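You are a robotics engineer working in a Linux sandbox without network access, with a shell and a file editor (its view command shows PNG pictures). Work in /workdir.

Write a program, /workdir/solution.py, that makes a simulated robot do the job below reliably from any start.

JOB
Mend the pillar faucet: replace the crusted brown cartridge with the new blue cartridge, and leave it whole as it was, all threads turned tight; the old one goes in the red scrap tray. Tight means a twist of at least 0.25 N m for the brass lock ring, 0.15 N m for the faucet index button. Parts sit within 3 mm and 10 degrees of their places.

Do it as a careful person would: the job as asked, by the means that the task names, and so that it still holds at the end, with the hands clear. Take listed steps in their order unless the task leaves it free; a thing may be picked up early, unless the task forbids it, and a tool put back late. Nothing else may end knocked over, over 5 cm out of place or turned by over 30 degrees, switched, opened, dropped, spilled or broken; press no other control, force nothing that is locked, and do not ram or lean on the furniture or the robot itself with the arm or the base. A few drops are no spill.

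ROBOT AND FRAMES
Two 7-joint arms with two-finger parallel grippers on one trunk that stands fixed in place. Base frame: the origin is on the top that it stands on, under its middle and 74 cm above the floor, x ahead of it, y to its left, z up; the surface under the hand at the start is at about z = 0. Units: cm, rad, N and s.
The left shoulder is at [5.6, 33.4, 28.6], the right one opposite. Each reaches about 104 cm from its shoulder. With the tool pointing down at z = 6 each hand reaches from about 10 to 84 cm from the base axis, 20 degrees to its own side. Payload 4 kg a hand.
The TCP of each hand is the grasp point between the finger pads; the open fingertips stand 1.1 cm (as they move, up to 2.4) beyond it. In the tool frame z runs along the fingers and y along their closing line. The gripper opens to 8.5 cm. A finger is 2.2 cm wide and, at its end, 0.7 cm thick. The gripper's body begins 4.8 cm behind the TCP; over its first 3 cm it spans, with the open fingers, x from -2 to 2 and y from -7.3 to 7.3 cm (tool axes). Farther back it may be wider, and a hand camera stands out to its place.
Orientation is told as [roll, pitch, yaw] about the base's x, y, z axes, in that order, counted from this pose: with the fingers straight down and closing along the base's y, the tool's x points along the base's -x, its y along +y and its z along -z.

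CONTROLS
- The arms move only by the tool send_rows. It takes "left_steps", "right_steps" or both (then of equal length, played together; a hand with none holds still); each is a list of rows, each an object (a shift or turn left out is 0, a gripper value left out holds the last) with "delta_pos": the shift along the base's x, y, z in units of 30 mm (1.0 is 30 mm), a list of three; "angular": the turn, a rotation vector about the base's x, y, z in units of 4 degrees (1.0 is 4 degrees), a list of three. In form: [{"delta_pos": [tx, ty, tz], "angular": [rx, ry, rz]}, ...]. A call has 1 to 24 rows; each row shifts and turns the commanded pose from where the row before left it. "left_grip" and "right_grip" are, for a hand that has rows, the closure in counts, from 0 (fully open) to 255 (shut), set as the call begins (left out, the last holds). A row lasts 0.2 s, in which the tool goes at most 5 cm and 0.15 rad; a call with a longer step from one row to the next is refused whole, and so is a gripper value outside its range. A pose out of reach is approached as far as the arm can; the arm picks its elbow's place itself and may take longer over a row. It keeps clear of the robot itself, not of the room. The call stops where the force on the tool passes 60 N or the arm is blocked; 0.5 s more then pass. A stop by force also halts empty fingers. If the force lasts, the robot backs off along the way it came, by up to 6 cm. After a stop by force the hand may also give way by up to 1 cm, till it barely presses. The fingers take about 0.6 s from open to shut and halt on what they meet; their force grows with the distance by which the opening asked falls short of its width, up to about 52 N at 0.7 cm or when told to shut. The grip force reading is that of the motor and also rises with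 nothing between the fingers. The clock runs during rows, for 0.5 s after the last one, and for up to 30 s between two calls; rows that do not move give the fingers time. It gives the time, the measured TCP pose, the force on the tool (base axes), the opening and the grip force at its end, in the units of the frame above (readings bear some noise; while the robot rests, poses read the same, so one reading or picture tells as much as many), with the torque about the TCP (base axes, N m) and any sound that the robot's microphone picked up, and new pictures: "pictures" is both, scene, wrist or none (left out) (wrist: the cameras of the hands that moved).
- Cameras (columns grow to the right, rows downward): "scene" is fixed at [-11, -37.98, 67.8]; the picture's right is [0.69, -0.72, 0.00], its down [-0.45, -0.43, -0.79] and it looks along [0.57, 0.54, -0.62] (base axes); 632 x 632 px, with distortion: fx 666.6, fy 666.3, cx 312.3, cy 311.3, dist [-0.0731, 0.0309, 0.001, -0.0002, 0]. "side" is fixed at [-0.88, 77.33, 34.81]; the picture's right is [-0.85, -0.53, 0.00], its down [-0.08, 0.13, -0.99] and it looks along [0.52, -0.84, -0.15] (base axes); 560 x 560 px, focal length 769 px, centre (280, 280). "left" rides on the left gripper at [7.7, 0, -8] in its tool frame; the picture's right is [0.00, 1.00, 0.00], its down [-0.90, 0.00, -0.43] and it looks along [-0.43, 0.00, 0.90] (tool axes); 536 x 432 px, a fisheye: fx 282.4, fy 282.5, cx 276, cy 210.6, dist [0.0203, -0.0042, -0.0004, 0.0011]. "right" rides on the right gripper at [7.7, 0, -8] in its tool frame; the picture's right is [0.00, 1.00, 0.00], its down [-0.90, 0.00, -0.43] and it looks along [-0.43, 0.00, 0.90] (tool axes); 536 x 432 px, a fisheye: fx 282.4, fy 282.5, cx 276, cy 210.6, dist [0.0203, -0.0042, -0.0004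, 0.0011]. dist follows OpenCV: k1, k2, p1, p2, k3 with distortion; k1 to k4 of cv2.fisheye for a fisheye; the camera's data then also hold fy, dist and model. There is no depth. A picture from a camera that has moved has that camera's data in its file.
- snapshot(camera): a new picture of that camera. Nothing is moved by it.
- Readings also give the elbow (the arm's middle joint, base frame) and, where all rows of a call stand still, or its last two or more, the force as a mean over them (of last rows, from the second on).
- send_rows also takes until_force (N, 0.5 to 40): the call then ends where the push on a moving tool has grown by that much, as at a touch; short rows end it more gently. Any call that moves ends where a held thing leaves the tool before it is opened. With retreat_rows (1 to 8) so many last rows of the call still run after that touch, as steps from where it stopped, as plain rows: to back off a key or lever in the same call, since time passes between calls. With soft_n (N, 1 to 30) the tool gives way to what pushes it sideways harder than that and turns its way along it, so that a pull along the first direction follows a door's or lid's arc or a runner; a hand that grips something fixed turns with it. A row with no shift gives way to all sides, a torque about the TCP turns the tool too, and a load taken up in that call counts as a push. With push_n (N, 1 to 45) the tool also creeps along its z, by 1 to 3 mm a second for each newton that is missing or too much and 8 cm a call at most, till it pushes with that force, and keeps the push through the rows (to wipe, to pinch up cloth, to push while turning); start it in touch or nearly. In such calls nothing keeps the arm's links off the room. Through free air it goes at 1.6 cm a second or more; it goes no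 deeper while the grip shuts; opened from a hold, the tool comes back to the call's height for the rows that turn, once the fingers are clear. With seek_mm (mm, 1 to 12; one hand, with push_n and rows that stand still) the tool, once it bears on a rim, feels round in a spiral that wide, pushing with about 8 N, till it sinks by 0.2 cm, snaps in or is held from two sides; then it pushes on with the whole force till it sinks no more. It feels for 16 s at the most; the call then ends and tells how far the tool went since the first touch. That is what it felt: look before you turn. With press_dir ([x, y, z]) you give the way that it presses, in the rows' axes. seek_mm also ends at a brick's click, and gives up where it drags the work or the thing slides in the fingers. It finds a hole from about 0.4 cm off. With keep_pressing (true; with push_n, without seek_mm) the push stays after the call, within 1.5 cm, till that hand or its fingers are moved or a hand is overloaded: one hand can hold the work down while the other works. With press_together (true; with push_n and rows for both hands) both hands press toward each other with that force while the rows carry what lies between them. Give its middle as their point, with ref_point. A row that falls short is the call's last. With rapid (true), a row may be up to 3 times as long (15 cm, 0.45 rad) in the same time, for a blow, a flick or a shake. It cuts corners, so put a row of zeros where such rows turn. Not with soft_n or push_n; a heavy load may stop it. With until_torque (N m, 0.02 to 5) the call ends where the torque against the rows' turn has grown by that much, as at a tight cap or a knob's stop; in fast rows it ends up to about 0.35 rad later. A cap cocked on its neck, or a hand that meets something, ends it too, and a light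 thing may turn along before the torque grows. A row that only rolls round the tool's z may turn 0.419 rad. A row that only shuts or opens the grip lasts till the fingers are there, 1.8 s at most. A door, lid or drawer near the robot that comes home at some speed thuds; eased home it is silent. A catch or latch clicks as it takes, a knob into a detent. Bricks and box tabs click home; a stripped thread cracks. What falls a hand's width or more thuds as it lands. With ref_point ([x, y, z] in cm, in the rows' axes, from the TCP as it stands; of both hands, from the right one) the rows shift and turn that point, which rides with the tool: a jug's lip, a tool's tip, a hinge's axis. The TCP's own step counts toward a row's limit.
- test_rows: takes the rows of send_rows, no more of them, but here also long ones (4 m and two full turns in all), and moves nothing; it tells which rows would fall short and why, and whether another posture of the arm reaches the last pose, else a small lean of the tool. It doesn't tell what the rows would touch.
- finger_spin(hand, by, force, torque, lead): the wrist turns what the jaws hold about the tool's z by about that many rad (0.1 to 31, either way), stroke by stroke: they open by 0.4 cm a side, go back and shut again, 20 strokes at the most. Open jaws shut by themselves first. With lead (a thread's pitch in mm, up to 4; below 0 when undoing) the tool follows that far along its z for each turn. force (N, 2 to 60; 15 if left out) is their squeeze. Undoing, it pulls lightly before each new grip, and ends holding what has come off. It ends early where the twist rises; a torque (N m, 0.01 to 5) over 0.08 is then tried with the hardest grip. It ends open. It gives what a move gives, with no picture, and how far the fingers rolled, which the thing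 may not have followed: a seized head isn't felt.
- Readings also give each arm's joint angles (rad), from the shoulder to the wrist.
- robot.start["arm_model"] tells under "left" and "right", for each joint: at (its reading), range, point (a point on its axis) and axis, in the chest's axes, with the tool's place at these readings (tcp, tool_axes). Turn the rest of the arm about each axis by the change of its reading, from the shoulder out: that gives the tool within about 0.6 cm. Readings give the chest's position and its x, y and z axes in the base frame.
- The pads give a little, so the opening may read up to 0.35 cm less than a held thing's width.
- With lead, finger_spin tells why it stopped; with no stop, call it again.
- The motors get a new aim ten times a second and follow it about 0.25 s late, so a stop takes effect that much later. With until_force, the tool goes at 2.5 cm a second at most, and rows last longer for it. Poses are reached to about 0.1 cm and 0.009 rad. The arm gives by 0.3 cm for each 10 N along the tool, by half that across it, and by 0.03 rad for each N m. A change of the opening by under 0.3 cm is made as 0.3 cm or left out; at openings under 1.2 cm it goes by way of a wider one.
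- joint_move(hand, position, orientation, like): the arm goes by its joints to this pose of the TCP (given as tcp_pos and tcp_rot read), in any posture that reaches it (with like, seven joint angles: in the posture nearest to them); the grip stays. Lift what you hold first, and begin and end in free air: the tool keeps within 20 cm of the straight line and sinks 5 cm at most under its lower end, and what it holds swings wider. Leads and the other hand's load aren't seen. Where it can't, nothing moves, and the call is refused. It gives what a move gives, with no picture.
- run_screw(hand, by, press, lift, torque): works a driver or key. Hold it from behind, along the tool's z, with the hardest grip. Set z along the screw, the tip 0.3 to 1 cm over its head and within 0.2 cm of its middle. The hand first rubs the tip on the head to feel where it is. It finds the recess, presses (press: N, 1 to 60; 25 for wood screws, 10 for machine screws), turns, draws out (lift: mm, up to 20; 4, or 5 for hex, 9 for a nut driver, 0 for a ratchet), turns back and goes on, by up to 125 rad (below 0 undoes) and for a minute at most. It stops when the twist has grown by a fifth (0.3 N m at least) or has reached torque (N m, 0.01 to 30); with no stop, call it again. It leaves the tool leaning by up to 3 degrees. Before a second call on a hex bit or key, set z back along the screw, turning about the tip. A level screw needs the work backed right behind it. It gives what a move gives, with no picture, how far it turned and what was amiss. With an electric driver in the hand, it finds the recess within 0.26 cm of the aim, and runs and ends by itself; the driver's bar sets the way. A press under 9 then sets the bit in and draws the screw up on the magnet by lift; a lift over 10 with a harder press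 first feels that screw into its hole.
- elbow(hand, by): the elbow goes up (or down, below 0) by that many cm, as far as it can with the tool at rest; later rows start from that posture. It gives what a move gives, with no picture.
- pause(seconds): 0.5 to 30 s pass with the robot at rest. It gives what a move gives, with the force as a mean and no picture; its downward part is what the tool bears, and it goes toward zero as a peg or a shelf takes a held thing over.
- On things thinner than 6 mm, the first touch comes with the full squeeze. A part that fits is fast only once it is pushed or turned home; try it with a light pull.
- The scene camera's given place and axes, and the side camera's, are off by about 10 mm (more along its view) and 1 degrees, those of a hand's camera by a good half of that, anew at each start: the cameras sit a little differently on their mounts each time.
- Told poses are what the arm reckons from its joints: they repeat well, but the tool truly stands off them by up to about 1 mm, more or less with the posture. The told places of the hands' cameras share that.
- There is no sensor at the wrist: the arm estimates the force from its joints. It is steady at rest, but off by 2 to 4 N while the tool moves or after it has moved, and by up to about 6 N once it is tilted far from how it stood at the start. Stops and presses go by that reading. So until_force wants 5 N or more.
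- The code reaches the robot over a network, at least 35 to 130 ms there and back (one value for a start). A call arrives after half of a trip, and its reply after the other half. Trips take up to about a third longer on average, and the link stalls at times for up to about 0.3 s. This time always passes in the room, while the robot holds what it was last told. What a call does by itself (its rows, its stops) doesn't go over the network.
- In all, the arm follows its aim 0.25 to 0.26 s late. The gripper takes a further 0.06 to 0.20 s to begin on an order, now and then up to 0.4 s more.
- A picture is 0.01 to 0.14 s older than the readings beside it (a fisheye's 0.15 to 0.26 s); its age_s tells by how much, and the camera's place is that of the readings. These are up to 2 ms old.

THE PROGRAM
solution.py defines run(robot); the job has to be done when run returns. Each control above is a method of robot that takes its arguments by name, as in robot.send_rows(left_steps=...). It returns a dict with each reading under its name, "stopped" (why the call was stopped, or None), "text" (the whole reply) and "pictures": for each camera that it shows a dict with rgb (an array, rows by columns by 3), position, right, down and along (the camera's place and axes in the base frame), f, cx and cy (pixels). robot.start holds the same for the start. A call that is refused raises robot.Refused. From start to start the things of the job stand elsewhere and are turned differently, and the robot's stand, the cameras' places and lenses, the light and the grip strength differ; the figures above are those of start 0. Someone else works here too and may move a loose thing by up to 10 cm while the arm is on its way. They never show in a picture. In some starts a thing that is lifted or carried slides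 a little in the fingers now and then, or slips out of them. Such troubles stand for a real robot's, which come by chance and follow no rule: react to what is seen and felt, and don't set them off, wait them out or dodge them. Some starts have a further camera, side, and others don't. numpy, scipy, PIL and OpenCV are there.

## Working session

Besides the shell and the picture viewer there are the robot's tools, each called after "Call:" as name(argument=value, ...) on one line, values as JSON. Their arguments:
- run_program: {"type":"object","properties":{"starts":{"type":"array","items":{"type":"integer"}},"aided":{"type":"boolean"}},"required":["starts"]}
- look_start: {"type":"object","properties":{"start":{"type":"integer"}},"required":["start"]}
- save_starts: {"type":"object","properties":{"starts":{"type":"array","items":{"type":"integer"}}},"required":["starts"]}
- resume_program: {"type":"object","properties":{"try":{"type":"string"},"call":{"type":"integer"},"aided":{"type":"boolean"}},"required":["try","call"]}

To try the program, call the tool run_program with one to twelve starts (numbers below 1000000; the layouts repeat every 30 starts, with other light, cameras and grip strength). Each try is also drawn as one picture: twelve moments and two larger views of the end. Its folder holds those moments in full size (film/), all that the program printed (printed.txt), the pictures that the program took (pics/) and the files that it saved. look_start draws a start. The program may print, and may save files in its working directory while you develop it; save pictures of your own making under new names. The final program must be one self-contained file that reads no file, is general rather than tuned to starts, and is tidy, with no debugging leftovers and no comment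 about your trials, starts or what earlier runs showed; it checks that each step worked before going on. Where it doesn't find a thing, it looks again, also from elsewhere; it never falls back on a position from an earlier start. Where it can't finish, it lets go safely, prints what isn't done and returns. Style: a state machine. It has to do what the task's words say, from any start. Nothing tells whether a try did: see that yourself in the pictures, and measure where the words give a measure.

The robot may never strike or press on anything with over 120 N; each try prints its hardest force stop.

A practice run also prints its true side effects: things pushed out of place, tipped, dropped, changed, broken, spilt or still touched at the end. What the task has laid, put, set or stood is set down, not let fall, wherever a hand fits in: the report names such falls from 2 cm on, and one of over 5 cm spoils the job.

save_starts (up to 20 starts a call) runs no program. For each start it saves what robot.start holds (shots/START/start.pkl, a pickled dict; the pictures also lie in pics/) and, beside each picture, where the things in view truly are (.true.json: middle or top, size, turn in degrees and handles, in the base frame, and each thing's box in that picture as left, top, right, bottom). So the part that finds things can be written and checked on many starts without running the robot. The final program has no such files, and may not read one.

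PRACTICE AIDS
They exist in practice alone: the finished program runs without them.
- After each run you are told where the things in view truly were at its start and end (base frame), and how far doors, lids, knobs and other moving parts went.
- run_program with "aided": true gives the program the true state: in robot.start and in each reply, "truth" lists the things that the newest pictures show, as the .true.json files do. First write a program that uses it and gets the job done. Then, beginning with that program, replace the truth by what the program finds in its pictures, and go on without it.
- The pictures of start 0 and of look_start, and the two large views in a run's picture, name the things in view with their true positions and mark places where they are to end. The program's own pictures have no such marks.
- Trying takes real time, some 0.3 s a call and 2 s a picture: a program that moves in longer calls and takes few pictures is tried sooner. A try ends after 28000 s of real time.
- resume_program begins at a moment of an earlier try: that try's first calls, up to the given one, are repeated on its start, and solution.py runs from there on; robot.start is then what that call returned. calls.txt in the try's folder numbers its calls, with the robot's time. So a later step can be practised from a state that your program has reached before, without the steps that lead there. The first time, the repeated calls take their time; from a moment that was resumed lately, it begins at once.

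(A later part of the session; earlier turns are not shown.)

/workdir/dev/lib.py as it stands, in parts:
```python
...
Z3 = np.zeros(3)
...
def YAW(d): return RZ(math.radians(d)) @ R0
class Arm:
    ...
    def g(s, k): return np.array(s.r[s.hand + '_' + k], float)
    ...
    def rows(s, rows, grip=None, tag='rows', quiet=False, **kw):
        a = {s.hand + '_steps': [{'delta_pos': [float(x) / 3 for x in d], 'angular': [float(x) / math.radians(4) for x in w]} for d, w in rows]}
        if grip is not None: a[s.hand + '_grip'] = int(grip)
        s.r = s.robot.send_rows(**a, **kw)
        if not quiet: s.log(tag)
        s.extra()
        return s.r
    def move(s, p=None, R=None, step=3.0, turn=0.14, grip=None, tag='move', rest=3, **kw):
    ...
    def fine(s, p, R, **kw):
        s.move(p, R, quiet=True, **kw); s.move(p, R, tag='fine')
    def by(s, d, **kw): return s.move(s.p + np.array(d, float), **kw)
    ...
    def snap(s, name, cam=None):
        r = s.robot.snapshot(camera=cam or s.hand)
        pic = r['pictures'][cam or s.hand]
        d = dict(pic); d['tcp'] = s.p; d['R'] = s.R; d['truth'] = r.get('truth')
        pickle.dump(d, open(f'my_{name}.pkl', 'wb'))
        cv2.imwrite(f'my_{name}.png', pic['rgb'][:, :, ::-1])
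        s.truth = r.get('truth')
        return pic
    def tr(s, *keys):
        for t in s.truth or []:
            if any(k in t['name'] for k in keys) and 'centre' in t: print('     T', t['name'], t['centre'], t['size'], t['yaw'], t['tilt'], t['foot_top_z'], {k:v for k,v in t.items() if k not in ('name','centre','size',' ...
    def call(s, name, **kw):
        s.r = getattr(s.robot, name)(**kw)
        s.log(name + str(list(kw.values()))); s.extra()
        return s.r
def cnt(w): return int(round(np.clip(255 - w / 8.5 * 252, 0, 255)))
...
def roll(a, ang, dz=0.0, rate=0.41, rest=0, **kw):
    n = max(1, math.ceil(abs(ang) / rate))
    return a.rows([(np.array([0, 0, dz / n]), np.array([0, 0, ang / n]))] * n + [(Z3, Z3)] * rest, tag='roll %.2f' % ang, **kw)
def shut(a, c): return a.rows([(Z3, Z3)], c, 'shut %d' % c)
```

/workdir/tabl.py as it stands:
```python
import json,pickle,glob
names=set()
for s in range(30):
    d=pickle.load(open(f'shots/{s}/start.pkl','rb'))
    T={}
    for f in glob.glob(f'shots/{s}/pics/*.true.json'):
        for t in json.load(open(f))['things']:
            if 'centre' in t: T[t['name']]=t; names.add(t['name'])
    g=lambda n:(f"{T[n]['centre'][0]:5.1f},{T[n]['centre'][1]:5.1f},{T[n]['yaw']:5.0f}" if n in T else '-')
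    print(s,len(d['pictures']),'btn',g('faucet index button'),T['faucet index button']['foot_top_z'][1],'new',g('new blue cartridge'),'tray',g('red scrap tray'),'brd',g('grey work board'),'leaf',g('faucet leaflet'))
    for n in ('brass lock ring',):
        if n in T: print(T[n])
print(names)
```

```bash
cd /workdir; r=$(ls -d runs/* | tail -1); echo $r; cat $r/printed.txt | grep -v '| stopped' | grep -v 'pillar' | cut -c1-150 | head -62 | tail -55; tail -1 $r/calls.txt
```

```text
runs/015_start0
[807.8] move: p=[37.93 29.04 18.85] rot=[0.004 0.0 -0.12] F=[1.2 0.5 2.5] T=[-0.08 0.21 0.24] w=5.08 gf=51.9 j7=1.784 stop=None
[812.1] fine: p=[37.64 6.26 17.62] rot=[-0.005 -0.007 -0.121] F=[-0.5 0.5 1.0] T=[-0.15 -0.03 0.14] w=5.08 gf=51.9 j7=1.342 stop=None
     T faucet bell shroud [37.8, 6.2, 16.7] [5.1, 5.1, 3.0] -97.0 0 [15.2, 18.2] 
[815.1] fine: p=[37.74 6.17 14.58] rot=[0.001 0.0 -0.12] F=[0.6 1.4 2.2] T=[-0.24 0.21 0.22] w=5.08 gf=51.6 j7=1.325 stop=None
[818.2] move: p=[37.68 6.15 13.08] rot=[0.0 0.002 -0.119] F=[0.2 -2.1 2.7] T=[0.25 -0.04 0.24] w=5.08 gf=51.6 j7=1.306 stop=stopped in row 12 (right h
     T faucet bell shroud [37.8, 6.1, 12.2] [5.1, 5.1, 3.0] -97.0 0 [10.6, 13.7] 
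[819.5] rows: p=[37.65 6.14 12.89] rot=[0.0 0.002 -0.119] F=[-0.4 -2.1 2.3] T=[0.23 0.09 0.31] w=5.08 gf=51.5 j7=1.304 stop=None
[820.7] rows: p=[37.66 6.16 12.81] rot=[0.0 0.006 -0.119] F=[-2.0 -2.3 4.0] T=[0.17 0.18 0.32] w=5.08 gf=51.7 j7=1.307 stop=None
[821.8] rows: p=[37.67 6.16 12.56] rot=[0.0 0.004 -0.119] F=[-3.0 -1.5 3.7] T=[0.06 0.13 0.38] w=5.08 gf=51.6 j7=1.306 stop=None
[823.0] rows: p=[37.69 6.17 12.39] rot=[0.0 0.004 -0.119] F=[-2.9 -1.2 4.2] T=[0.02 0.12 0.36] w=5.08 gf=51.7 j7=1.304 stop=None
[824.2] rows: p=[37.67 6.15 12.15] rot=[0.004 0.001 -0.119] F=[-1.9 0.9 3.2] T=[0.04 0.13 0.3] w=5.08 gf=51.3 j7=1.3 stop=None
[825.3] rows: p=[37.69 6.15 12.0] rot=[0.0 0.003 -0.119] F=[-3.6 -0.4 4.0] T=[-0.04 0.12 0.25] w=5.08 gf=51.9 j7=1.3 stop=None
[826.5] rows: p=[37.67 6.14 11.81] rot=[0.004 0.004 -0.119] F=[-1.8 1.4 3.2] T=[-0.06 0.07 0.31] w=5.08 gf=51.3 j7=1.297 stop=None
[827.7] rows: p=[37.64 6.15 11.5] rot=[0.002 0.004 -0.119] F=[-0.9 1.8 2.6] T=[0.02 0.23 0.14] w=5.08 gf=51.7 j7=1.295 stop=None
     T faucet bell shroud [37.8, 6.1, 10.6] [5.1, 5.1, 3.0] -96.0 0 [9.0, 12.1] 
[828.8] shut 62: p=[37.79 6.15 11.46] rot=[0.002 0.004 -0.119] F=[1.4 0.4 2.5] T=[-0.11 0.19 0.2] w=6.44 gf=0.1 j7=1.299 stop=None
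[829.9] move: p=[37.7 6.22 19.11] rot=[0.005 0.002 -0.127] F=[-0.1 -0.3 1.1] T=[0.1 -0.04 0.01] w=6.44 gf=0.0 j7=1.351 stop=None
[832.6] move: p=[25.94 28.89 18.91] rot=[-0.007 -0.002 0.684] F=[1.5 0.2 1.3] T=[0.06 0.2 0.1] w=6.44 gf=0.1 j7=2.15 stop=None
[833.9] move: p=[26.06 29.11 7.02] rot=[0.0 0.0 0.682] F=[0.1 -0.8 1.8] T=[0.06 0.06 0.17] w=6.44 gf=0.0 j7=2.058 stop=None
[835.5] move: p=[25.91 28.95 3.33] rot=[0.0 0.0 0.682] F=[0.3 2.0 1.9] T=[-0.1 -0.06 0.25] w=6.44 gf=0.0 j7=2.035 stop=None
[837.2] shut 255: p=[25.91 28.96 3.34] rot=[0.0 0.0 0.675] F=[0.3 1.5 2.6] T=[-0.06 0.0 0.25] w=3.81 gf=51.8 j7=2.03 stop=None
[839.0] move: p=[25.98 29.02 18.99] rot=[0.002 0.0 0.682] F=[0.4 -0.3 1.5] T=[0.1 0.01 0.13] w=3.81 gf=51.6 j7=2.15 stop=None
[843.3] fine: p=[37.7 6.14 17.8] rot=[0.002 -0.002 0.682] F=[1.2 1.1 1.1] T=[-0.09 0.3 0.2] w=3.81 gf=52.2 j7=2.101 stop=None
     T cross handle [37.7, 6.2, 16.2] [5.8, 5.8, 1.8] -96.0 1 [15.2, 17.2] 
     T faucet bell shroud [37.7, 6.2, 10.4] [5.1, 5.1, 3.0] -97.0 0 [8.9, 11.9] 
[849.0] move: p=[37.74 6.22 14.47] rot=[0.002 -0.002 0.682] F=[1.8 0.6 2.6] T=[-0.08 0.09 0.11] w=3.81 gf=52.0 j7=2.08 stop=stopped in row 24 (right h
     T cross handle [37.7, 6.2, 12.9] [5.8, 5.8, 1.8] -96.0 1 [11.9, 13.9] 
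[850.0] shut 62: p=[37.73 6.22 14.46] rot=[0.002 -0.002 0.682] F=[1.6 0.5 2.2] T=[-0.07 0.09 0.1] w=6.51 gf=0.1 j7=2.079 stop=None
[851.0] move: p=[37.71 6.13 19.09] rot=[-0.009 0.003 0.682] F=[-0.6 -0.5 0.9] T=[0.21 -0.05 0.21] w=6.51 gf=0.0 j7=2.122 stop=None
[853.1] move: p=[25.95 20.05 18.91] rot=[0.005 0.007 0.52] F=[-0.6 1.0 1.2] T=[-0.14 -0.18 0.22] w=4.2 gf=0.0 j7=1.803 stop=None
[854.7] move: p=[25.9 19.96 7.0] rot=[-0.001 -0.005 0.521] F=[1.0 0.8 0.8] T=[-0.09 0.15 0.23] w=4.2 gf=0.1 j7=1.705 stop=None
[856.2] move: p=[25.86 19.99 3.4] rot=[-0.001 -0.005 0.521] F=[0.6 0.2 0.7] T=[-0.09 0.15 0.3] w=4.2 gf=0.1 j7=1.688 stop=None
[857.4] shut 255: p=[25.85 20.01 3.39] rot=[-0.002 0.003 0.53] F=[0.0 -0.3 0.7] T=[-0.05 0.23 0.19] w=2.55 gf=52.1 j7=1.702 stop=None
[859.4] move: p=[25.91 20.06 19.09] rot=[0.002 -0.004 0.52] F=[1.3 0.5 0.8] T=[-0.19 0.04 0.21] w=2.55 gf=52.1 j7=1.794 stop=None
[863.3] fine: p=[37.75 6.18 17.93] rot=[0.002 0.002 0.52] F=[-0.1 0.2 0.6] T=[0.22 -0.01 0.15] w=2.55 gf=52.4 j7=1.962 stop=None
     T cross handle [37.7, 6.2, 12.9] [5.8, 5.8, 1.8] -96.0 0 [11.9, 13.8] 
     T faucet index button [37.8, 6.2, 16.0] [2.6, 2.6, 1.4] -52.0 0 [15.3, 16.7] 
[867.0] move: p=[37.67 6.15 16.96] rot=[-0.004 -0.002 0.527] F=[0.9 -0.7 1.7] T=[0.1 0.17 0.13] w=2.55 gf=51.7 j7=1.955 stop=stopped in row 14 (right 
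     T faucet index button [37.7, 6.2, 15.0] [2.6, 2.6, 1.4] -51.0 0 [14.3, 15.7] 
[868.3] shut 190: p=[37.67 6.15 16.96] rot=[-0.006 -0.002 0.527] F=[0.9 -0.8 1.6] T=[0.12 0.23 0.11] w=2.55 gf=22.4 j7=1.953 stop=None
[870.7] roll -4.60: p=[37.69 6.24 16.84] rot=[-0.002 0.0 -1.473] F=[1.2 -0.7 0.1] T=[0.01 0.07 0.14] w=2.55 gf=21.0 j7=0.764 stop=stopped in row 6 (ri
[871.7] shut 148: p=[37.7 6.24 16.85] rot=[-0.002 0.0 -1.473] F=[1.1 -0.5 0.5] T=[0.04 0.12 0.17] w=3.57 gf=0.0 j7=0.763 stop=None
     T faucet index button [37.7, 6.2, 15.0] [2.6, 2.6, 1.4] -161.0 0 [14.3, 15.7] 
[873.8] roll 1.97: p=[37.71 6.2 16.81] rot=[-0.005 0.002 0.508] F=[-0.3 -0.3 -0.2] T=[-0.03 -0.09 0.26] w=3.57 gf=0.0 j7=1.957 stop=None
[874.8] shut 190: p=[37.72 6.2 16.84] rot=[-0.009 0.0 0.508] F=[0.8 -2.1 0.9] T=[-0.02 -0.07 0.27] w=2.55 gf=19.7 j7=1.955 stop=None
[879.0] roll -4.60: p=[37.7 6.17 16.71] rot=[-0.007 0.004 2.183] F=[-2.4 -6.3 1.0] T=[-0.12 0.08 0.2] w=2.52 gf=19.4 j7=-1.107 stop=None
[880.8] shut 148: p=[37.72 6.2 16.74] rot=[-0.009 0.004 2.18] F=[1.4 -0.2 1.8] T=[0.07 0.15 0.17] w=3.57 gf=0.1 j7=-1.11 stop=None
     T faucet index button [37.7, 6.2, 14.9] [2.6, 2.6, 1.4] -68.0 0 [14.2, 15.6] 
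[885.1] roll 4.60: p=[37.78 6.26 16.78] rot=[0.002 -0.004 0.513] F=[0.5 0.8 2.1] T=[-0.1 0.01 0.01] w=3.57 gf=0.1 j7=2.025 stop=None
[886.1] shut 190: p=[37.71 6.19 16.74] rot=[0.0 -0.002 0.513] F=[1.0 0.2 1.5] T=[-0.18 0.12 0.09] w=2.55 gf=19.5 j7=2.023 stop=None
[888.6] roll -4.60: p=[37.71 6.19 16.65] rot=[-0.005 0.0 -1.543] F=[0.9 -0.6 1.2] T=[-0.1 0.26 0.14] w=2.55 gf=19.5 j7=0.838 stop=stopped in row 6 (ri
[889.7] shut 148: p=[37.71 6.19 16.65] rot=[-0.005 0.0 -1.543] F=[0.4 0.4 0.9] T=[-0.08 0.29 0.15] w=3.6 gf=0.1 j7=0.838 stop=None
     T faucet index button [37.7, 6.2, 14.8] [2.6, 2.6, 1.4] 171.0 0 [14.1, 15.5] 
[891.9] roll 2.04: p=[37.74 6.18 16.62] rot=[-0.005 0.007 0.508] F=[-0.6 0.9 2.5] T=[-0.1 0.06 0.18] w=3.6 gf=0.1 j7=2.054 stop=None
[892.9] shut 190: p=[37.72 6.19 16.63] rot=[-0.005 0.007 0.508] F=[-0.7 0.9 2.6] T=[-0.09 0.07 0.18] w=2.55 gf=24.5 j7=2.053 stop=None
355 913.4 s send_rows
```

```bash
cd /workdir; grep -n ' 82[78]\.' runs/015_start0/calls.txt; cat > dev/e1.py <<'E'
def yawof(a):
    y = a.g('tcp_rot')[2]
    return y if y < 0.9 else y - 2 * math.pi
def run(robot):
    a = Arm(robot, 'right'); b = Arm(robot, 'left')
    F = np.array([37.72, 6.17, 0]); R = YAW(-7)
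    for i in range(10):
        a.rows([(np.array([0,0,-0.15]), Z3)] + [(Z3, Z3)] * 2)
        if a.g('contact_force')[2] > 30: break
    a.snap('s9'); a.tr('shroud', 'pillar')
    shut(a, cnt(6.5)); a.move([F[0], F[1], 19], R, rest=0)
    R = YAW(39)
    a.move([26.0, 29.0, 19], R, rest=0); a.move([26.0, 29.0, 7], R, rest=0); a.move([26.0, 29.0, 3.3], R, rest=0); shut(a, 255)
    a.move([26.0, 29.0, 19], R, rest=0)
    a.fine([F[0], F[1], 17.8], R)
    a.by([0,0,-3.6], step=0.2, until_force=5, rest=0); a.snap('h8s', 'side'); a.tr('handle')
    shut(a, cnt(6.5)); a.move([F[0], F[1], 19], R, rest=0)
    R = YAW(30)
    a.move([25.9, 20.0, 19], R, rest=0, grip=cnt(4.2)); a.move([25.9, 20.0, 7], R, rest=0); a.move([25.9, 20.0, 3.4], R, rest=0); shut(a, 255)
    a.move([25.9, 20.0, 19], R, rest=0)
    a.fine([F[0], F[1], 17.9], R)
    a.by([0,0,-1.6], step=0.1, until_force=5, rest=0); a.snap('b8s', 'side'); a.tr('button')
    for i in range(5):
        shut(a, cnt(2.2))
        roll(a, -4.6, dz=-0.11)
        shut(a, cnt(3.6))
        roll(a, 0.5 - yawof(a))
    a.snap(f'b9s', 'side'); a.tr('button')
    a.call('finger_spin', hand='right', by=5, force=20, lead=1.5, torque=0.3)
    a.snap(f'b9s', 'side'); a.tr('button')
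    roll(a, 0.5 - yawof(a))
    shut(a, 255)
    for i in range(14):
        roll(a, -0.06, rest=2)
        if i % 3 == 1: a.snap('r9s', 'side'); a.tr('button')
E
cat dev/lib.py dev/e1.py > solution.py
```

```text
305:305 827.7 s send_rows
306:306 827.8 s snapshot
307:307 828.8 s send_rows
```

```bash
cd /workdir && ls && cat dev/lib.py && cat dev/e1.py && ls runs
```

```text
dev
pics
runs
shots
solution.py
start0
tabl.py
v
import math, pickle
import numpy as np, cv2
from scipy.spatial.transform import Rotation as Rot
R0 = np.diag([-1.0, 1.0, -1.0])
Z3 = np.zeros(3)
def rotm(rpy): return Rot.from_euler('xyz', rpy).as_matrix() @ R0
def RZ(a): return Rot.from_euler('z', a).as_matrix()
def RY(a): return Rot.from_euler('y', a).as_matrix()
def RX(a): return Rot.from_euler('x', a).as_matrix()
def YAW(d): return RZ(math.radians(d)) @ R0
class Arm:
    def __init__(s, robot, hand):
        s.robot, s.hand = robot, hand
        s.r = robot.start
    def g(s, k): return np.array(s.r[s.hand + '_' + k], float)
    @property
    def p(s): return s.g('tcp_pos')
    @property
    def R(s): return rotm(s.g('tcp_rot'))
    def log(s, tag):
        r = s.r; h = s.hand
        print(f"[{r['time']:.1f}] {tag}: p={r[h+'_tcp_pos']} rot={r[h+'_tcp_rot']} F={r[h+'_contact_force']} T={r[h+'_ft_torque']} w={r[h+'_gripper_width']} gf={r[h+'_grip_force']} j7={r[h+'_joint angles'][6]} stop={r['stopped']}".replace(', ',' '))
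    def extra(s):
        for l in s.r['text'].split('\n'):
            if not l.startswith(('left_', 'right_', 'time', 'chest')) and 'joints allow' not in l: print('     |', l)
    def rows(s, rows, grip=None, tag='rows', quiet=False, **kw):
        a = {s.hand + '_steps': [{'delta_pos': [float(x) / 3 for x in d], 'angular': [float(x) / math.radians(4) for x in w]} for d, w in rows]}
        if grip is not None: a[s.hand + '_grip'] = int(grip)
        s.r = s.robot.send_rows(**a, **kw)
        if not quiet: s.log(tag)
        s.extra()
        return s.r
    def move(s, p=None, R=None, step=3.0, turn=0.14, grip=None, tag='move', rest=3, **kw):
        d = np.zeros(3) if p is None else np.array(p, float) - s.p
        w = np.zeros(3) if R is None else Rot.from_matrix(R @ s.R.T).as_rotvec()
        n = max(1, math.ceil(np.linalg.norm(d) / step), math.ceil(np.linalg.norm(w) / turn))
        rows = [(d / n, w / n)] * n + [(Z3, Z3)] * rest
        while rows:
            s.rows(rows[:24], grip, tag, **kw); rows = rows[24:]
            if s.r['stopped']: break
        return s.r
    def fine(s, p, R, **kw):
        s.move(p, R, quiet=True, **kw); s.move(p, R, tag='fine')
    def by(s, d, **kw): return s.move(s.p + np.array(d, float), **kw)
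    def grip(s, c, n=5): return s.rows([(np.zeros(3), np.zeros(3))] * n, c, 'grip %d' % c)
    def snap(s, name, cam=None):
        r = s.robot.snapshot(camera=cam or s.hand)
        pic = r['pictures'][cam or s.hand]
        d = dict(pic); d['tcp'] = s.p; d['R'] = s.R; d['truth'] = r.get('truth')
        pickle.dump(d, open(f'my_{name}.pkl', 'wb'))
        cv2.imwrite(f'my_{name}.png', pic['rgb'][:, :, ::-1])
        s.truth = r.get('truth')
        return pic
    def tr(s, *keys):
        for t in s.truth or []:
            if any(k in t['name'] for k in keys) and 'centre' in t: print('     T', t['name'], t['centre'], t['size'], t['yaw'], t['tilt'], t['foot_top_z'], {k:v for k,v in t.items() if k not in ('name','centre','size','yaw','tilt','foot_top_z')} or '')
    def call(s, name, **kw):
        s.r = getattr(s.robot, name)(**kw)
        s.log(name + str(list(kw.values()))); s.extra()
        return s.r
def cnt(w): return int(round(np.clip(255 - w / 8.5 * 252, 0, 255)))
def truth(robot, name):
    for t in robot.start['truth']:
        if name in t['name'] and 'centre' in t: return t
def tilted(az, tilt, side=1):
    az, tilt = math.radians(az), math.radians(tilt)
    z = -np.array([math.sin(tilt) * math.cos(az), math.sin(tilt) * math.sin(az), math.cos(tilt)])
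    x = side * np.array([-math.sin(az), math.cos(az), 0])
    return np.column_stack([x, np.cross(z, x), z])
def test(a, p, R):
    d = np.array(p) - a.p; w = Rot.from_matrix(R @ a.R.T).as_rotvec()
    r = a.robot.test_rows(**{a.hand + '_steps': [{'delta_pos': list(d / 3), 'angular': list(w / math.radians(4))}]})
    return r
def down(a, z, R, xy):
    a.move([xy[0], xy[1], z + 0.6], R)
    assert np.linalg.norm(a.p - [xy[0], xy[1], z + 0.6]) < 0.5
    a.by([0,0,-1.2], step=0.08, until_force=5, rest=0)
def roll(a, ang, dz=0.0, rate=0.41, rest=0, **kw):
    n = max(1, math.ceil(abs(ang) / rate))
    return a.rows([(np.array([0, 0, dz / n]), np.array([0, 0, ang / n]))] * n + [(Z3, Z3)] * rest, tag='roll %.2f' % ang, **kw)
def shut(a, c): return a.rows([(Z3, Z3)], c, 'shut %d' % c)
def yawof(a):
    y = a.g('tcp_rot')[2]
    return y if y < 0.9 else y - 2 * math.pi
def run(robot):
    a = Arm(robot, 'right'); b = Arm(robot, 'left')
    F = np.array([37.72, 6.17, 0]); R = YAW(-7)
    for i in range(10):
        a.rows([(np.array([0,0,-0.15]), Z3)] + [(Z3, Z3)] * 2)
        if a.g('contact_force')[2] > 30: break
    a.snap('s9'); a.tr('shroud', 'pillar')
    shut(a, cnt(6.5)); a.move([F[0], F[1], 19], R, rest=0)
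    R = YAW(39)
    a.move([26.0, 29.0, 19], R, rest=0); a.move([26.0, 29.0, 7], R, rest=0); a.move([26.0, 29.0, 3.3], R, rest=0); shut(a, 255)
    a.move([26.0, 29.0, 19], R, rest=0)
    a.fine([F[0], F[1], 17.8], R)
    a.by([0,0,-3.6], step=0.2, until_force=5, rest=0); a.snap('h8s', 'side'); a.tr('handle')
    shut(a, cnt(6.5)); a.move([F[0], F[1], 19], R, rest=0)
    R = YAW(30)
    a.move([25.9, 20.0, 19], R, rest=0, grip=cnt(4.2)); a.move([25.9, 20.0, 7], R, rest=0); a.move([25.9, 20.0, 3.4], R, rest=0); shut(a, 255)
    a.move([25.9, 20.0, 19], R, rest=0)
    a.fine([F[0], F[1], 17.9], R)
    a.by([0,0,-1.6], step=0.1, until_force=5, rest=0); a.snap('b8s', 'side'); a.tr('button')
    for i in range(5):
        shut(a, cnt(2.2))
        roll(a, -4.6, dz=-0.11)
        shut(a, cnt(3.6))
        roll(a, 0.5 - yawof(a))
    a.snap(f'b9s', 'side'); a.tr('button')
    a.call('finger_spin', hand='right', by=5, force=20, lead=1.5, torque=0.3)
    a.snap(f'b9s', 'side'); a.tr('button')
    roll(a, 0.5 - yawof(a))
    shut(a, 255)
    for i in range(14):
        roll(a, -0.06, rest=2)
        if i % 3 == 1: a.snap('r9s', 'side'); a.tr('button')
003_start0
004_start0
005_start0
006_start0
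007_start0
008_start0
009_start0
010_start0
011_start0
012_start0
013_start0
014_start0
015_start0
```

```bash
cd /workdir && tail -n 15 runs/015_start0/calls.txt && tail -n 40 runs/015_start0/printed.txt && python3 tabl.py
```

```text
341 886.1 s send_rows
342 888.6 s send_rows
343 889.7 s send_rows
344 889.8 s snapshot
345 891.9 s send_rows
346 892.9 s send_rows
347 897.8 s send_rows
348 898.8 s send_rows
349 898.9 s snapshot
350 903.2 s send_rows
351 904.1 s send_rows
352 908.6 s send_rows
353 909.6 s send_rows
354 909.6 s snapshot
355 913.4 s send_rows
[853.1] move: p=[25.95 20.05 18.91] rot=[0.005 0.007 0.52] F=[-0.6 1.0 1.2] T=[-0.14 -0.18 0.22] w=4.2 gf=0.0 j7=1.803 stop=None
[854.7] move: p=[25.9 19.96 7.0] rot=[-0.001 -0.005 0.521] F=[1.0 0.8 0.8] T=[-0.09 0.15 0.23] w=4.2 gf=0.1 j7=1.705 stop=None
[856.2] move: p=[25.86 19.99 3.4] rot=[-0.001 -0.005 0.521] F=[0.6 0.2 0.7] T=[-0.09 0.15 0.3] w=4.2 gf=0.1 j7=1.688 stop=None
[857.4] shut 255: p=[25.85 20.01 3.39] rot=[-0.002 0.003 0.53] F=[0.0 -0.3 0.7] T=[-0.05 0.23 0.19] w=2.55 gf=52.1 j7=1.702 stop=None
[859.4] move: p=[25.91 20.06 19.09] rot=[0.002 -0.004 0.52] F=[1.3 0.5 0.8] T=[-0.19 0.04 0.21] w=2.55 gf=52.1 j7=1.794 stop=None
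[863.3] fine: p=[37.75 6.18 17.93] rot=[0.002 0.002 0.52] F=[-0.1 0.2 0.6] T=[0.22 -0.01 0.15] w=2.55 gf=52.4 j7=1.962 stop=None
     T pillar faucet on its stone block [37.9, 8.2, 5.4] [17.0, 12.4, 9.2] -97.0 0 [0.8, 10.0] 
     T cross handle [37.7, 6.2, 12.9] [5.8, 5.8, 1.8] -96.0 0 [11.9, 13.8] 
     T faucet index button [37.8, 6.2, 16.0] [2.6, 2.6, 1.4] -52.0 0 [15.3, 16.7] 
[867.0] move: p=[37.67 6.15 16.96] rot=[-0.004 -0.002 0.527] F=[0.9 -0.7 1.7] T=[0.1 0.17 0.13] w=2.55 gf=51.7 j7=1.955 stop=stopped in row 14 (right hand): the force on the tool changed by as much as was asked; the commanded pose now lies on the row's line as far along as the tool got
     | stopped in row 14 (right hand): the force on the tool changed by as much as was asked; the commanded pose now lies on the row's line, as far along as the tool got
     T faucet index button [37.7, 6.2, 15.0] [2.6, 2.6, 1.4] -51.0 0 [14.3, 15.7] 
[868.3] shut 190: p=[37.67 6.15 16.96] rot=[-0.006 -0.002 0.527] F=[0.9 -0.8 1.6] T=[0.12 0.23 0.11] w=2.55 gf=22.4 j7=1.953 stop=None
[870.7] roll -4.60: p=[37.69 6.24 16.84] rot=[-0.002 0.0 -1.473] F=[1.2 -0.7 0.1] T=[0.01 0.07 0.14] w=2.55 gf=21.0 j7=0.764 stop=stopped in row 6 (right hand): the torque grew by the amount asked; the commanded pose is now the measured one
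     | stopped in row 6 (right hand): the torque grew by the amount asked; the commanded pose is now the measured one
[871.7] shut 148: p=[37.7 6.24 16.85] rot=[-0.002 0.0 -1.473] F=[1.1 -0.5 0.5] T=[0.04 0.12 0.17] w=3.57 gf=0.0 j7=0.763 stop=None
     T faucet index button [37.7, 6.2, 15.0] [2.6, 2.6, 1.4] -161.0 0 [14.3, 15.7] 
[873.8] roll 1.97: p=[37.71 6.2 16.81] rot=[-0.005 0.002 0.508] F=[-0.3 -0.3 -0.2] T=[-0.03 -0.09 0.26] w=3.57 gf=0.0 j7=1.957 stop=None
[874.8] shut 190: p=[37.72 6.2 16.84] rot=[-0.009 0.0 0.508] F=[0.8 -2.1 0.9] T=[-0.02 -0.07 0.27] w=2.55 gf=19.7 j7=1.955 stop=None
[879.0] roll -4.60: p=[37.7 6.17 16.71] rot=[-0.007 0.004 2.183] F=[-2.4 -6.3 1.0] T=[-0.12 0.08 0.2] w=2.52 gf=19.4 j7=-1.107 stop=None
[880.8] shut 148: p=[37.72 6.2 16.74] rot=[-0.009 0.004 2.18] F=[1.4 -0.2 1.8] T=[0.07 0.15 0.17] w=3.57 gf=0.1 j7=-1.11 stop=None
     T faucet index button [37.7, 6.2, 14.9] [2.6, 2.6, 1.4] -68.0 0 [14.2, 15.6] 
[885.1] roll 4.60: p=[37.78 6.26 16.78] rot=[0.002 -0.004 0.513] F=[0.5 0.8 2.1] T=[-0.1 0.01 0.01] w=3.57 gf=0.1 j7=2.025 stop=None
[886.1] shut 190: p=[37.71 6.19 16.74] rot=[0.0 -0.002 0.513] F=[1.0 0.2 1.5] T=[-0.18 0.12 0.09] w=2.55 gf=19.5 j7=2.023 stop=None
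[888.6] roll -4.60: p=[37.71 6.19 16.65] rot=[-0.005 0.0 -1.543] F=[0.9 -0.6 1.2] T=[-0.1 0.26 0.14] w=2.55 gf=19.5 j7=0.838 stop=stopped in row 6 (right hand): the torque grew by the amount asked; the commanded pose is now the measured one
     | stopped in row 6 (right hand): the torque grew by the amount asked; the commanded pose is now the measured one
[889.7] shut 148: p=[37.71 6.19 16.65] rot=[-0.005 0.0 -1.543] F=[0.4 0.4 0.9] T=[-0.08 0.29 0.15] w=3.6 gf=0.1 j7=0.838 stop=None
     T faucet index button [37.7, 6.2, 14.8] [2.6, 2.6, 1.4] 171.0 0 [14.1, 15.5] 
[891.9] roll 2.04: p=[37.74 6.18 16.62] rot=[-0.005 0.007 0.508] F=[-0.6 0.9 2.5] T=[-0.1 0.06 0.18] w=3.6 gf=0.1 j7=2.054 stop=None
[892.9] shut 190: p=[37.72 6.19 16.63] rot=[-0.005 0.007 0.508] F=[-0.7 0.9 2.6] T=[-0.09 0.07 0.18] w=2.55 gf=24.5 j7=2.053 stop=None
[897.8] roll -4.60: p=[37.72 6.12 16.5] rot=[-0.007 0.0 2.187] F=[1.2 -1.3 2.8] T=[-0.03 0.17 0.06] w=2.55 gf=23.2 j7=-1.159 stop=None
[898.8] shut 148: p=[37.69 6.17 16.52] rot=[-0.007 0.0 2.187] F=[0.5 -0.7 2.8] T=[0.15 0.19 0.03] w=3.57 gf=0.1 j7=-1.161 stop=None
     T faucet index button [37.7, 6.2, 14.7] [2.6, 2.6, 1.4] -86.0 0 [14.0, 15.4] 
[903.2] roll 4.60: p=[37.79 6.17 16.5] rot=[-0.007 0.0 0.501] F=[0.6 1.1 1.4] T=[-0.17 -0.14 0.12] w=3.57 gf=0.1 j7=1.995 stop=None
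[904.1] shut 190: p=[37.71 6.19 16.52] rot=[-0.007 0.0 0.503] F=[0.6 0.6 1.5] T=[-0.19 -0.1 0.15] w=2.55 gf=20.2 j7=1.995 stop=None
[908.6] roll -4.60: p=[37.73 6.15 16.42] rot=[-0.009 0.002 2.943] F=[0.7 0.8 0.6] T=[-0.12 0.2 0.19] w=2.55 gf=19.9 j7=-0.672 stop=stopped in row 11 (right hand): the torque grew by the amount asked; the commanded pose is now the measured one
     | stopped in row 11 (right hand): the torque grew by the amount asked; the commanded pose is now the measured one
[909.6] shut 148: p=[37.73 6.15 16.41] rot=[-0.009 0.002 2.943] F=[0.5 0.6 0.7] T=[-0.11 0.23 0.18] w=3.57 gf=0.0 j7=-0.672 stop=None
     T faucet index button [37.7, 6.2, 14.6] [2.6, 2.6, 1.4] 54.0 0 [13.9, 15.3] 
[913.4] roll 3.84: p=[37.78 6.14 16.45] rot=[-0.01 -0.002 0.503] F=[0.7 -0.3 1.8] T=[0.04 0.23 -0.03] w=3.57 gf=0.1 j7=2.018 stop=None
0 4 btn  37.9,  6.5,  -96 15.1 new  26.8,  4.0, -163 tray  30.7, -9.4,  -90 brd  34.2,  7.6,  -90 leaf  61.1,  4.5,  -92
1 4 btn  27.2,  8.9,  -92 15.1 new  22.6, 31.0,  138 tray  29.5, -5.1,  -87 brd  32.0, 12.1,  -87 leaf  61.5,  2.4,  -89
2 4 btn  33.0,  7.3,  -84 15.1 new  25.9, 29.3,   68 tray  26.0, -7.5,  -97 brd  31.6,  8.9,  -97 leaf  61.4,  9.3,  -89
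3 4 btn  32.0,  9.5, -115 15.1 new  23.4, 26.8,   47 tray  26.5, -4.9,  -95 brd  31.5, 11.8,  -95 leaf  61.2, 15.4,  -88
4 4 btn  30.1,  7.7,  -79 15.1 new  18.6, 23.0,  -77 tray  24.7, -8.0,  -88 brd  27.7,  9.1,  -88 leaf  54.7,  8.3,  -89
5 4 btn  33.1,  6.1,  -69 15.1 new  24.4, 25.2,  178 tray  28.2, -9.2,  -93 brd  32.4,  7.6,  -93 leaf  58.8, 14.6,  -89
6 4 btn  31.4, 10.3,  -92 15.1 new  23.6, 29.7,   70 tray  30.0, -6.6,  -85 brd  32.0, 10.6,  -85 leaf  60.9, 16.6,  -93
7 4 btn  29.2,  5.3,  -86 15.1 new  19.3,  5.5,  176 tray  26.2,-12.3,  -88 brd  29.0,  4.8,  -88 leaf  56.3, 16.5,  -90
8 4 btn  30.4, 13.8, -111 15.1 new  16.3, 22.9, -153 tray  25.4, -2.2,  -89 brd  28.7, 14.9,  -89 leaf  54.5, 12.2,  -88
9 4 btn  32.0,  7.2,  -82 15.1 new  23.3, 27.1,   20 tray  29.8, -6.7,  -88 brd  32.6, 10.5,  -88 leaf  59.5, 26.3,  -89
10 4 btn  36.3, 10.0,  -81 15.1 new  20.7,  7.1, -138 tray  30.0, -7.6,  -86 brd  32.3,  9.6,  -86 leaf  60.5,  5.7,  -90
11 4 btn  30.9, 11.2,  -94 15.1 new  23.6, 37.1, -125 tray  23.9, -3.4,  -94 brd  28.5, 13.3,  -94 leaf  56.0, 12.2,  -88
12 4 btn  31.0, -0.7,  -85 15.1 new  22.7, 17.1,  137 tray  31.0,-14.1,  -87 brd  33.6,  3.0,  -87 leaf  61.4,  0.7,  -90
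13 4 btn  19.1, -2.7,  -83 15.1 new  16.7, 12.0,   38 tray  21.0,-17.7,  -87 brd  23.7, -0.6,  -87 leaf  51.1, -9.2,  -91
14 4 btn  34.6, -8.9,  -90 15.1 new  25.8, 15.4,  132 tray  28.5,-22.1,  -94 brd  33.0, -5.4,  -94 leaf  61.9, -7.8,  -91
15 4 btn  20.6, -3.7,  -99 15.1 new  18.0, 12.6,  110 tray  20.8,-17.4,  -89 brd - leaf  50.9, -5.2,  -92
16 4 btn  29.3, 10.5,  -91 15.1 new  23.1, 31.2,   24 tray  28.2, -3.3,  -94 brd  33.0, 13.4,  -94 leaf  61.4, 12.7,  -89
17 4 btn  35.2,  1.7,  -84 15.1 new  25.8, 21.6,  -31 tray  26.4,-12.2,  -97 brd  32.0,  4.2,  -97 leaf  59.9, 11.0,  -90
18 4 btn  31.7,  6.3,  -81 15.1 new  26.5, 31.2,   10 tray  28.9, -8.4,  -93 brd  33.2,  8.4,  -93 leaf  60.6, 15.2,  -94
19 4 btn  23.2,  6.8,  -89 15.1 new  31.2, 30.3,   24 tray  23.5, -8.4,  -94 brd  28.1,  8.3,  -94 leaf  55.9,  6.9,  -91
20 4 btn  28.8,  7.9,  -68 15.1 new  16.3, 10.2,  -96 tray  25.1, -7.8,  -86 brd  27.3,  9.4,  -86 leaf  55.0, 20.7,  -91
21 4 btn  26.8,  7.2, -110 15.1 new  15.7, 19.7,  165 tray  24.4, -7.2,  -90 brd  28.0,  9.8,  -90 leaf  55.6,  2.3,  -94
22 4 btn  26.2, -0.7,  -97 15.1 new  25.3, 17.7,  -12 tray  23.9,-18.1,  -91 brd  27.6, -1.1,  -91 leaf  55.0, -2.5,  -94
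23 4 btn  32.3,  5.3,  -89 15.1 new  21.1, 22.4, -101 tray  29.4, -8.5,  -91 brd  33.2,  8.4,  -91 leaf  59.4,  6.1,  -91
24 4 btn  31.4,  7.6, -101 15.1 new  20.2, 14.6, -133 tray  26.3, -6.6,  -96 brd  31.6, 10.0,  -96 leaf  60.6,  8.4,  -89
25 4 btn  32.8,  4.9,  -78 15.1 new  21.6, 22.8, -174 tray  30.0,-10.4,  -85 brd  32.0,  6.8,  -85 leaf  59.9, 21.4,  -90
26 4 btn  29.6,  7.5,  -86 15.1 new  15.2, 12.3,  160 tray  23.8, -8.4,  -92 brd  27.8,  8.5,  -92 leaf  55.4,  4.3,  -88
27 4 btn  27.1,  4.7,  -95 15.1 new  24.4, 22.0,   11 tray  24.4, -9.1,  -93 brd  28.8,  7.7,  -93 leaf  55.7,  6.4,  -88
28 4 btn  35.3,  2.0,  -91 15.1 new  22.8, 19.1, -111 tray  31.2,-14.4,  -89 brd  34.4,  2.6,  -89 leaf  60.7,  2.3,  -87
29 4 btn  36.0, 11.2,  -89 15.1 new  22.3, 29.2,  -87 tray  29.4, -6.0,  -92 brd  33.6, 10.9,  -92 leaf  61.0, 12.4,  -93
{'new blue cartridge', 'faucet leaflet', 'faucet bell shroud', 'left sliding door', 'faucet index button', 'pillar faucet on its stone block', 'red scrap tray', 'grey work board', 'crusted brown cartridge', 'cross handle'}
```

Call:
resume_program(try="runs/015_start0", call=305, aided=true)

```text
start 0: the program ran to its end; ended at 967 s after 77 calls; force stops 0; side effects: tp button is still touched; picture: runs/016_start0/film.png
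truly, at the start (base frame, cm): pillar faucet on its stone block middle [38.1, 8.5, 5.4], turned -96.0 degrees; new blue cartridge middle [26.8, 4.0, 4.8], turned -163.0 degrees; cross handle middle [37.9, 6.5, 12.8], turned -96.0 degrees; faucet bell shroud middle [37.9, 6.5, 10.3], turned -96.0 degrees; faucet index button middle [37.9, 6.5, 14.4], turned -96.0 degrees; red scrap tray top [30.7, -9.4, 1.2], turned -90.0 degrees; faucet leaflet middle [61.1, 4.5, 13.3], turned -92.0 degrees; red scrap tray middle [30.7, -9.4, 2.0], turned -90.0 degrees; grey work board middle [34.2, 7.6, 0.4], turned -90.0 degrees; left sliding door middle [80.0, 7.0, 29.5], slid to 51.9 (shut 0.0, open 51.9)
truly, at the end (base frame, cm): pillar faucet on its stone block middle [38.0, 8.2, 5.4], turned -97.0 degrees; cross handle middle [37.8, 6.2, 12.8], turned -99.0 degrees; brass lock ring middle [37.7, 6.2, 9.9], turned 146.0 degrees; faucet bell shroud middle [37.7, 6.2, 10.3], turned -99.0 degrees; faucet index button middle [37.7, 6.2, 14.4], turned -66.0 degrees; crusted brown cartridge middle [30.6, -9.4, 5.2], turned -95.0 degrees; red scrap tray top [30.7, -9.4, 1.2], turned -90.0 degrees; grey work board middle [34.2, 7.6, 0.4], turned -90.0 degrees; red scrap tray middle [30.7, -9.4, 2.0], turned -90.0 degrees; faucet leaflet middle [61.1, 4.5, 13.3], turned -92.0 degrees
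truly, parts that move: left sliding door slides from 0 (shut) to 519 (open) mm: 519 at the start, 519 to 519 on the way, 519 at the end
03 0.0 0.504] F=[1.5 -0.8 1.1] T=[0.09 0.3 0.22] w=3.88 gf=0.0 j7=1.908 stop=None
[950.4] shut 255: p=[37.77 6.18 16.24] rot=[0.005 0.0 0.504] F=[0.5 0.7 0.8] T=[0.22 0.43 0.15] w=2.55 gf=51.7 j7=1.908 stop=None
[951.6] roll -0.06: p=[37.77 6.18 16.24] rot=[0.005 -0.002 0.445] F=[0.7 0.0 0.9] T=[0.17 0.25 0.24] w=2.55 gf=51.9 j7=1.852 stop=None
[952.8] roll -0.06: p=[37.74 6.17 16.23] rot=[0.004 0.0 0.386] F=[1.8 0.8 1.7] T=[-0.08 0.26 0.44] w=2.52 gf=52.1 j7=1.796 stop=None
     T faucet index button [37.7, 6.2, 14.4] [2.6, 2.6, 1.4] -54.0 0 [13.7, 15.1] 
[954.0] roll -0.06: p=[37.72 6.16 16.23] rot=[0.003 0.0 0.328] F=[0.2 -0.1 1.2] T=[-0.17 0.29 0.38] w=2.55 gf=51.8 j7=1.742 stop=None
[955.2] roll -0.06: p=[37.74 6.17 16.23] rot=[0.002 0.0 0.262] F=[0.2 0.4 0.8] T=[0.06 0.02 0.26] w=2.48 gf=51.6 j7=1.682 stop=None
[956.4] roll -0.06: p=[37.71 6.17 16.23] rot=[0.002 0.0 0.204] F=[-0.3 2.1 2.0] T=[-0.22 0.06 0.24] w=2.48 gf=51.8 j7=1.623 stop=None
     T faucet index button [37.7, 6.2, 14.4] [2.6, 2.6, 1.4] -57.0 0 [13.7, 15.1] 
[957.7] roll -0.06: p=[37.71 6.17 16.23] rot=[0.002 0.0 0.148] F=[0.7 0.7 2.0] T=[0.05 0.1 0.31] w=2.48 gf=52.5 j7=1.573 stop=None
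[958.8] roll -0.06: p=[37.7 6.16 16.24] rot=[0.002 0.0 0.093] F=[1.0 -0.5 3.3] T=[0.11 0.16 0.31] w=2.48 gf=51.8 j7=1.52 stop=None
[960.0] roll -0.06: p=[37.7 6.16 16.24] rot=[0.002 0.002 0.037] F=[0.2 1.8 3.2] T=[0.25 0.06 0.63] w=2.48 gf=52.1 j7=1.47 stop=None
     T faucet index button [37.7, 6.2, 14.4] [2.6, 2.6, 1.4] -63.0 0 [13.7, 15.1] 
[961.3] roll -0.06: p=[37.73 6.16 16.24] rot=[0.004 0.004 -0.023] F=[-0.4 0.9 1.5] T=[0.28 0.08 0.62] w=2.48 gf=51.8 j7=1.417 stop=None
[962.5] roll -0.06: p=[37.75 6.16 16.24] rot=[0.002 0.002 -0.091] F=[1.1 -0.6 2.7] T=[0.16 0.07 0.36] w=2.55 gf=52.1 j7=1.349 stop=None
[963.6] roll -0.06: p=[37.73 6.16 16.23] rot=[0.002 0.002 -0.147] F=[-0.5 0.4 1.7] T=[0.03 -0.16 0.48] w=2.52 gf=51.4 j7=1.299 stop=None
     T faucet index button [37.7, 6.2, 14.4] [2.6, 2.6, 1.4] -65.0 0 [13.7, 15.1] 
[964.9] roll -0.06: p=[37.71 6.17 16.23] rot=[0.0 0.003 -0.206] F=[-0.4 0.4 1.9] T=[-0.24 0.02 0.49] w=2.55 gf=51.1 j7=1.244 stop=None
[966.1] roll -0.06: p=[37.74 6.16 16.22] rot=[0.0 0.004 -0.271] F=[0.9 0.9 1.3] T=[0.0 -0.1 0.55] w=2.55 gf=51.5 j7=1.187 stop=None
[967.2] roll -0.06: p=[37.72 6.17 16.21] rot=[0.0 0.004 -0.328] F=[0.0 -0.1 1.4] T=[-0.08 0.03 0.48] w=2.59 gf=51.6 j7=1.134 stop=None
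     T faucet index button [37.7, 6.2, 14.4] [2.6, 2.6, 1.4] -66.0 0 [13.7, 15.1]
```

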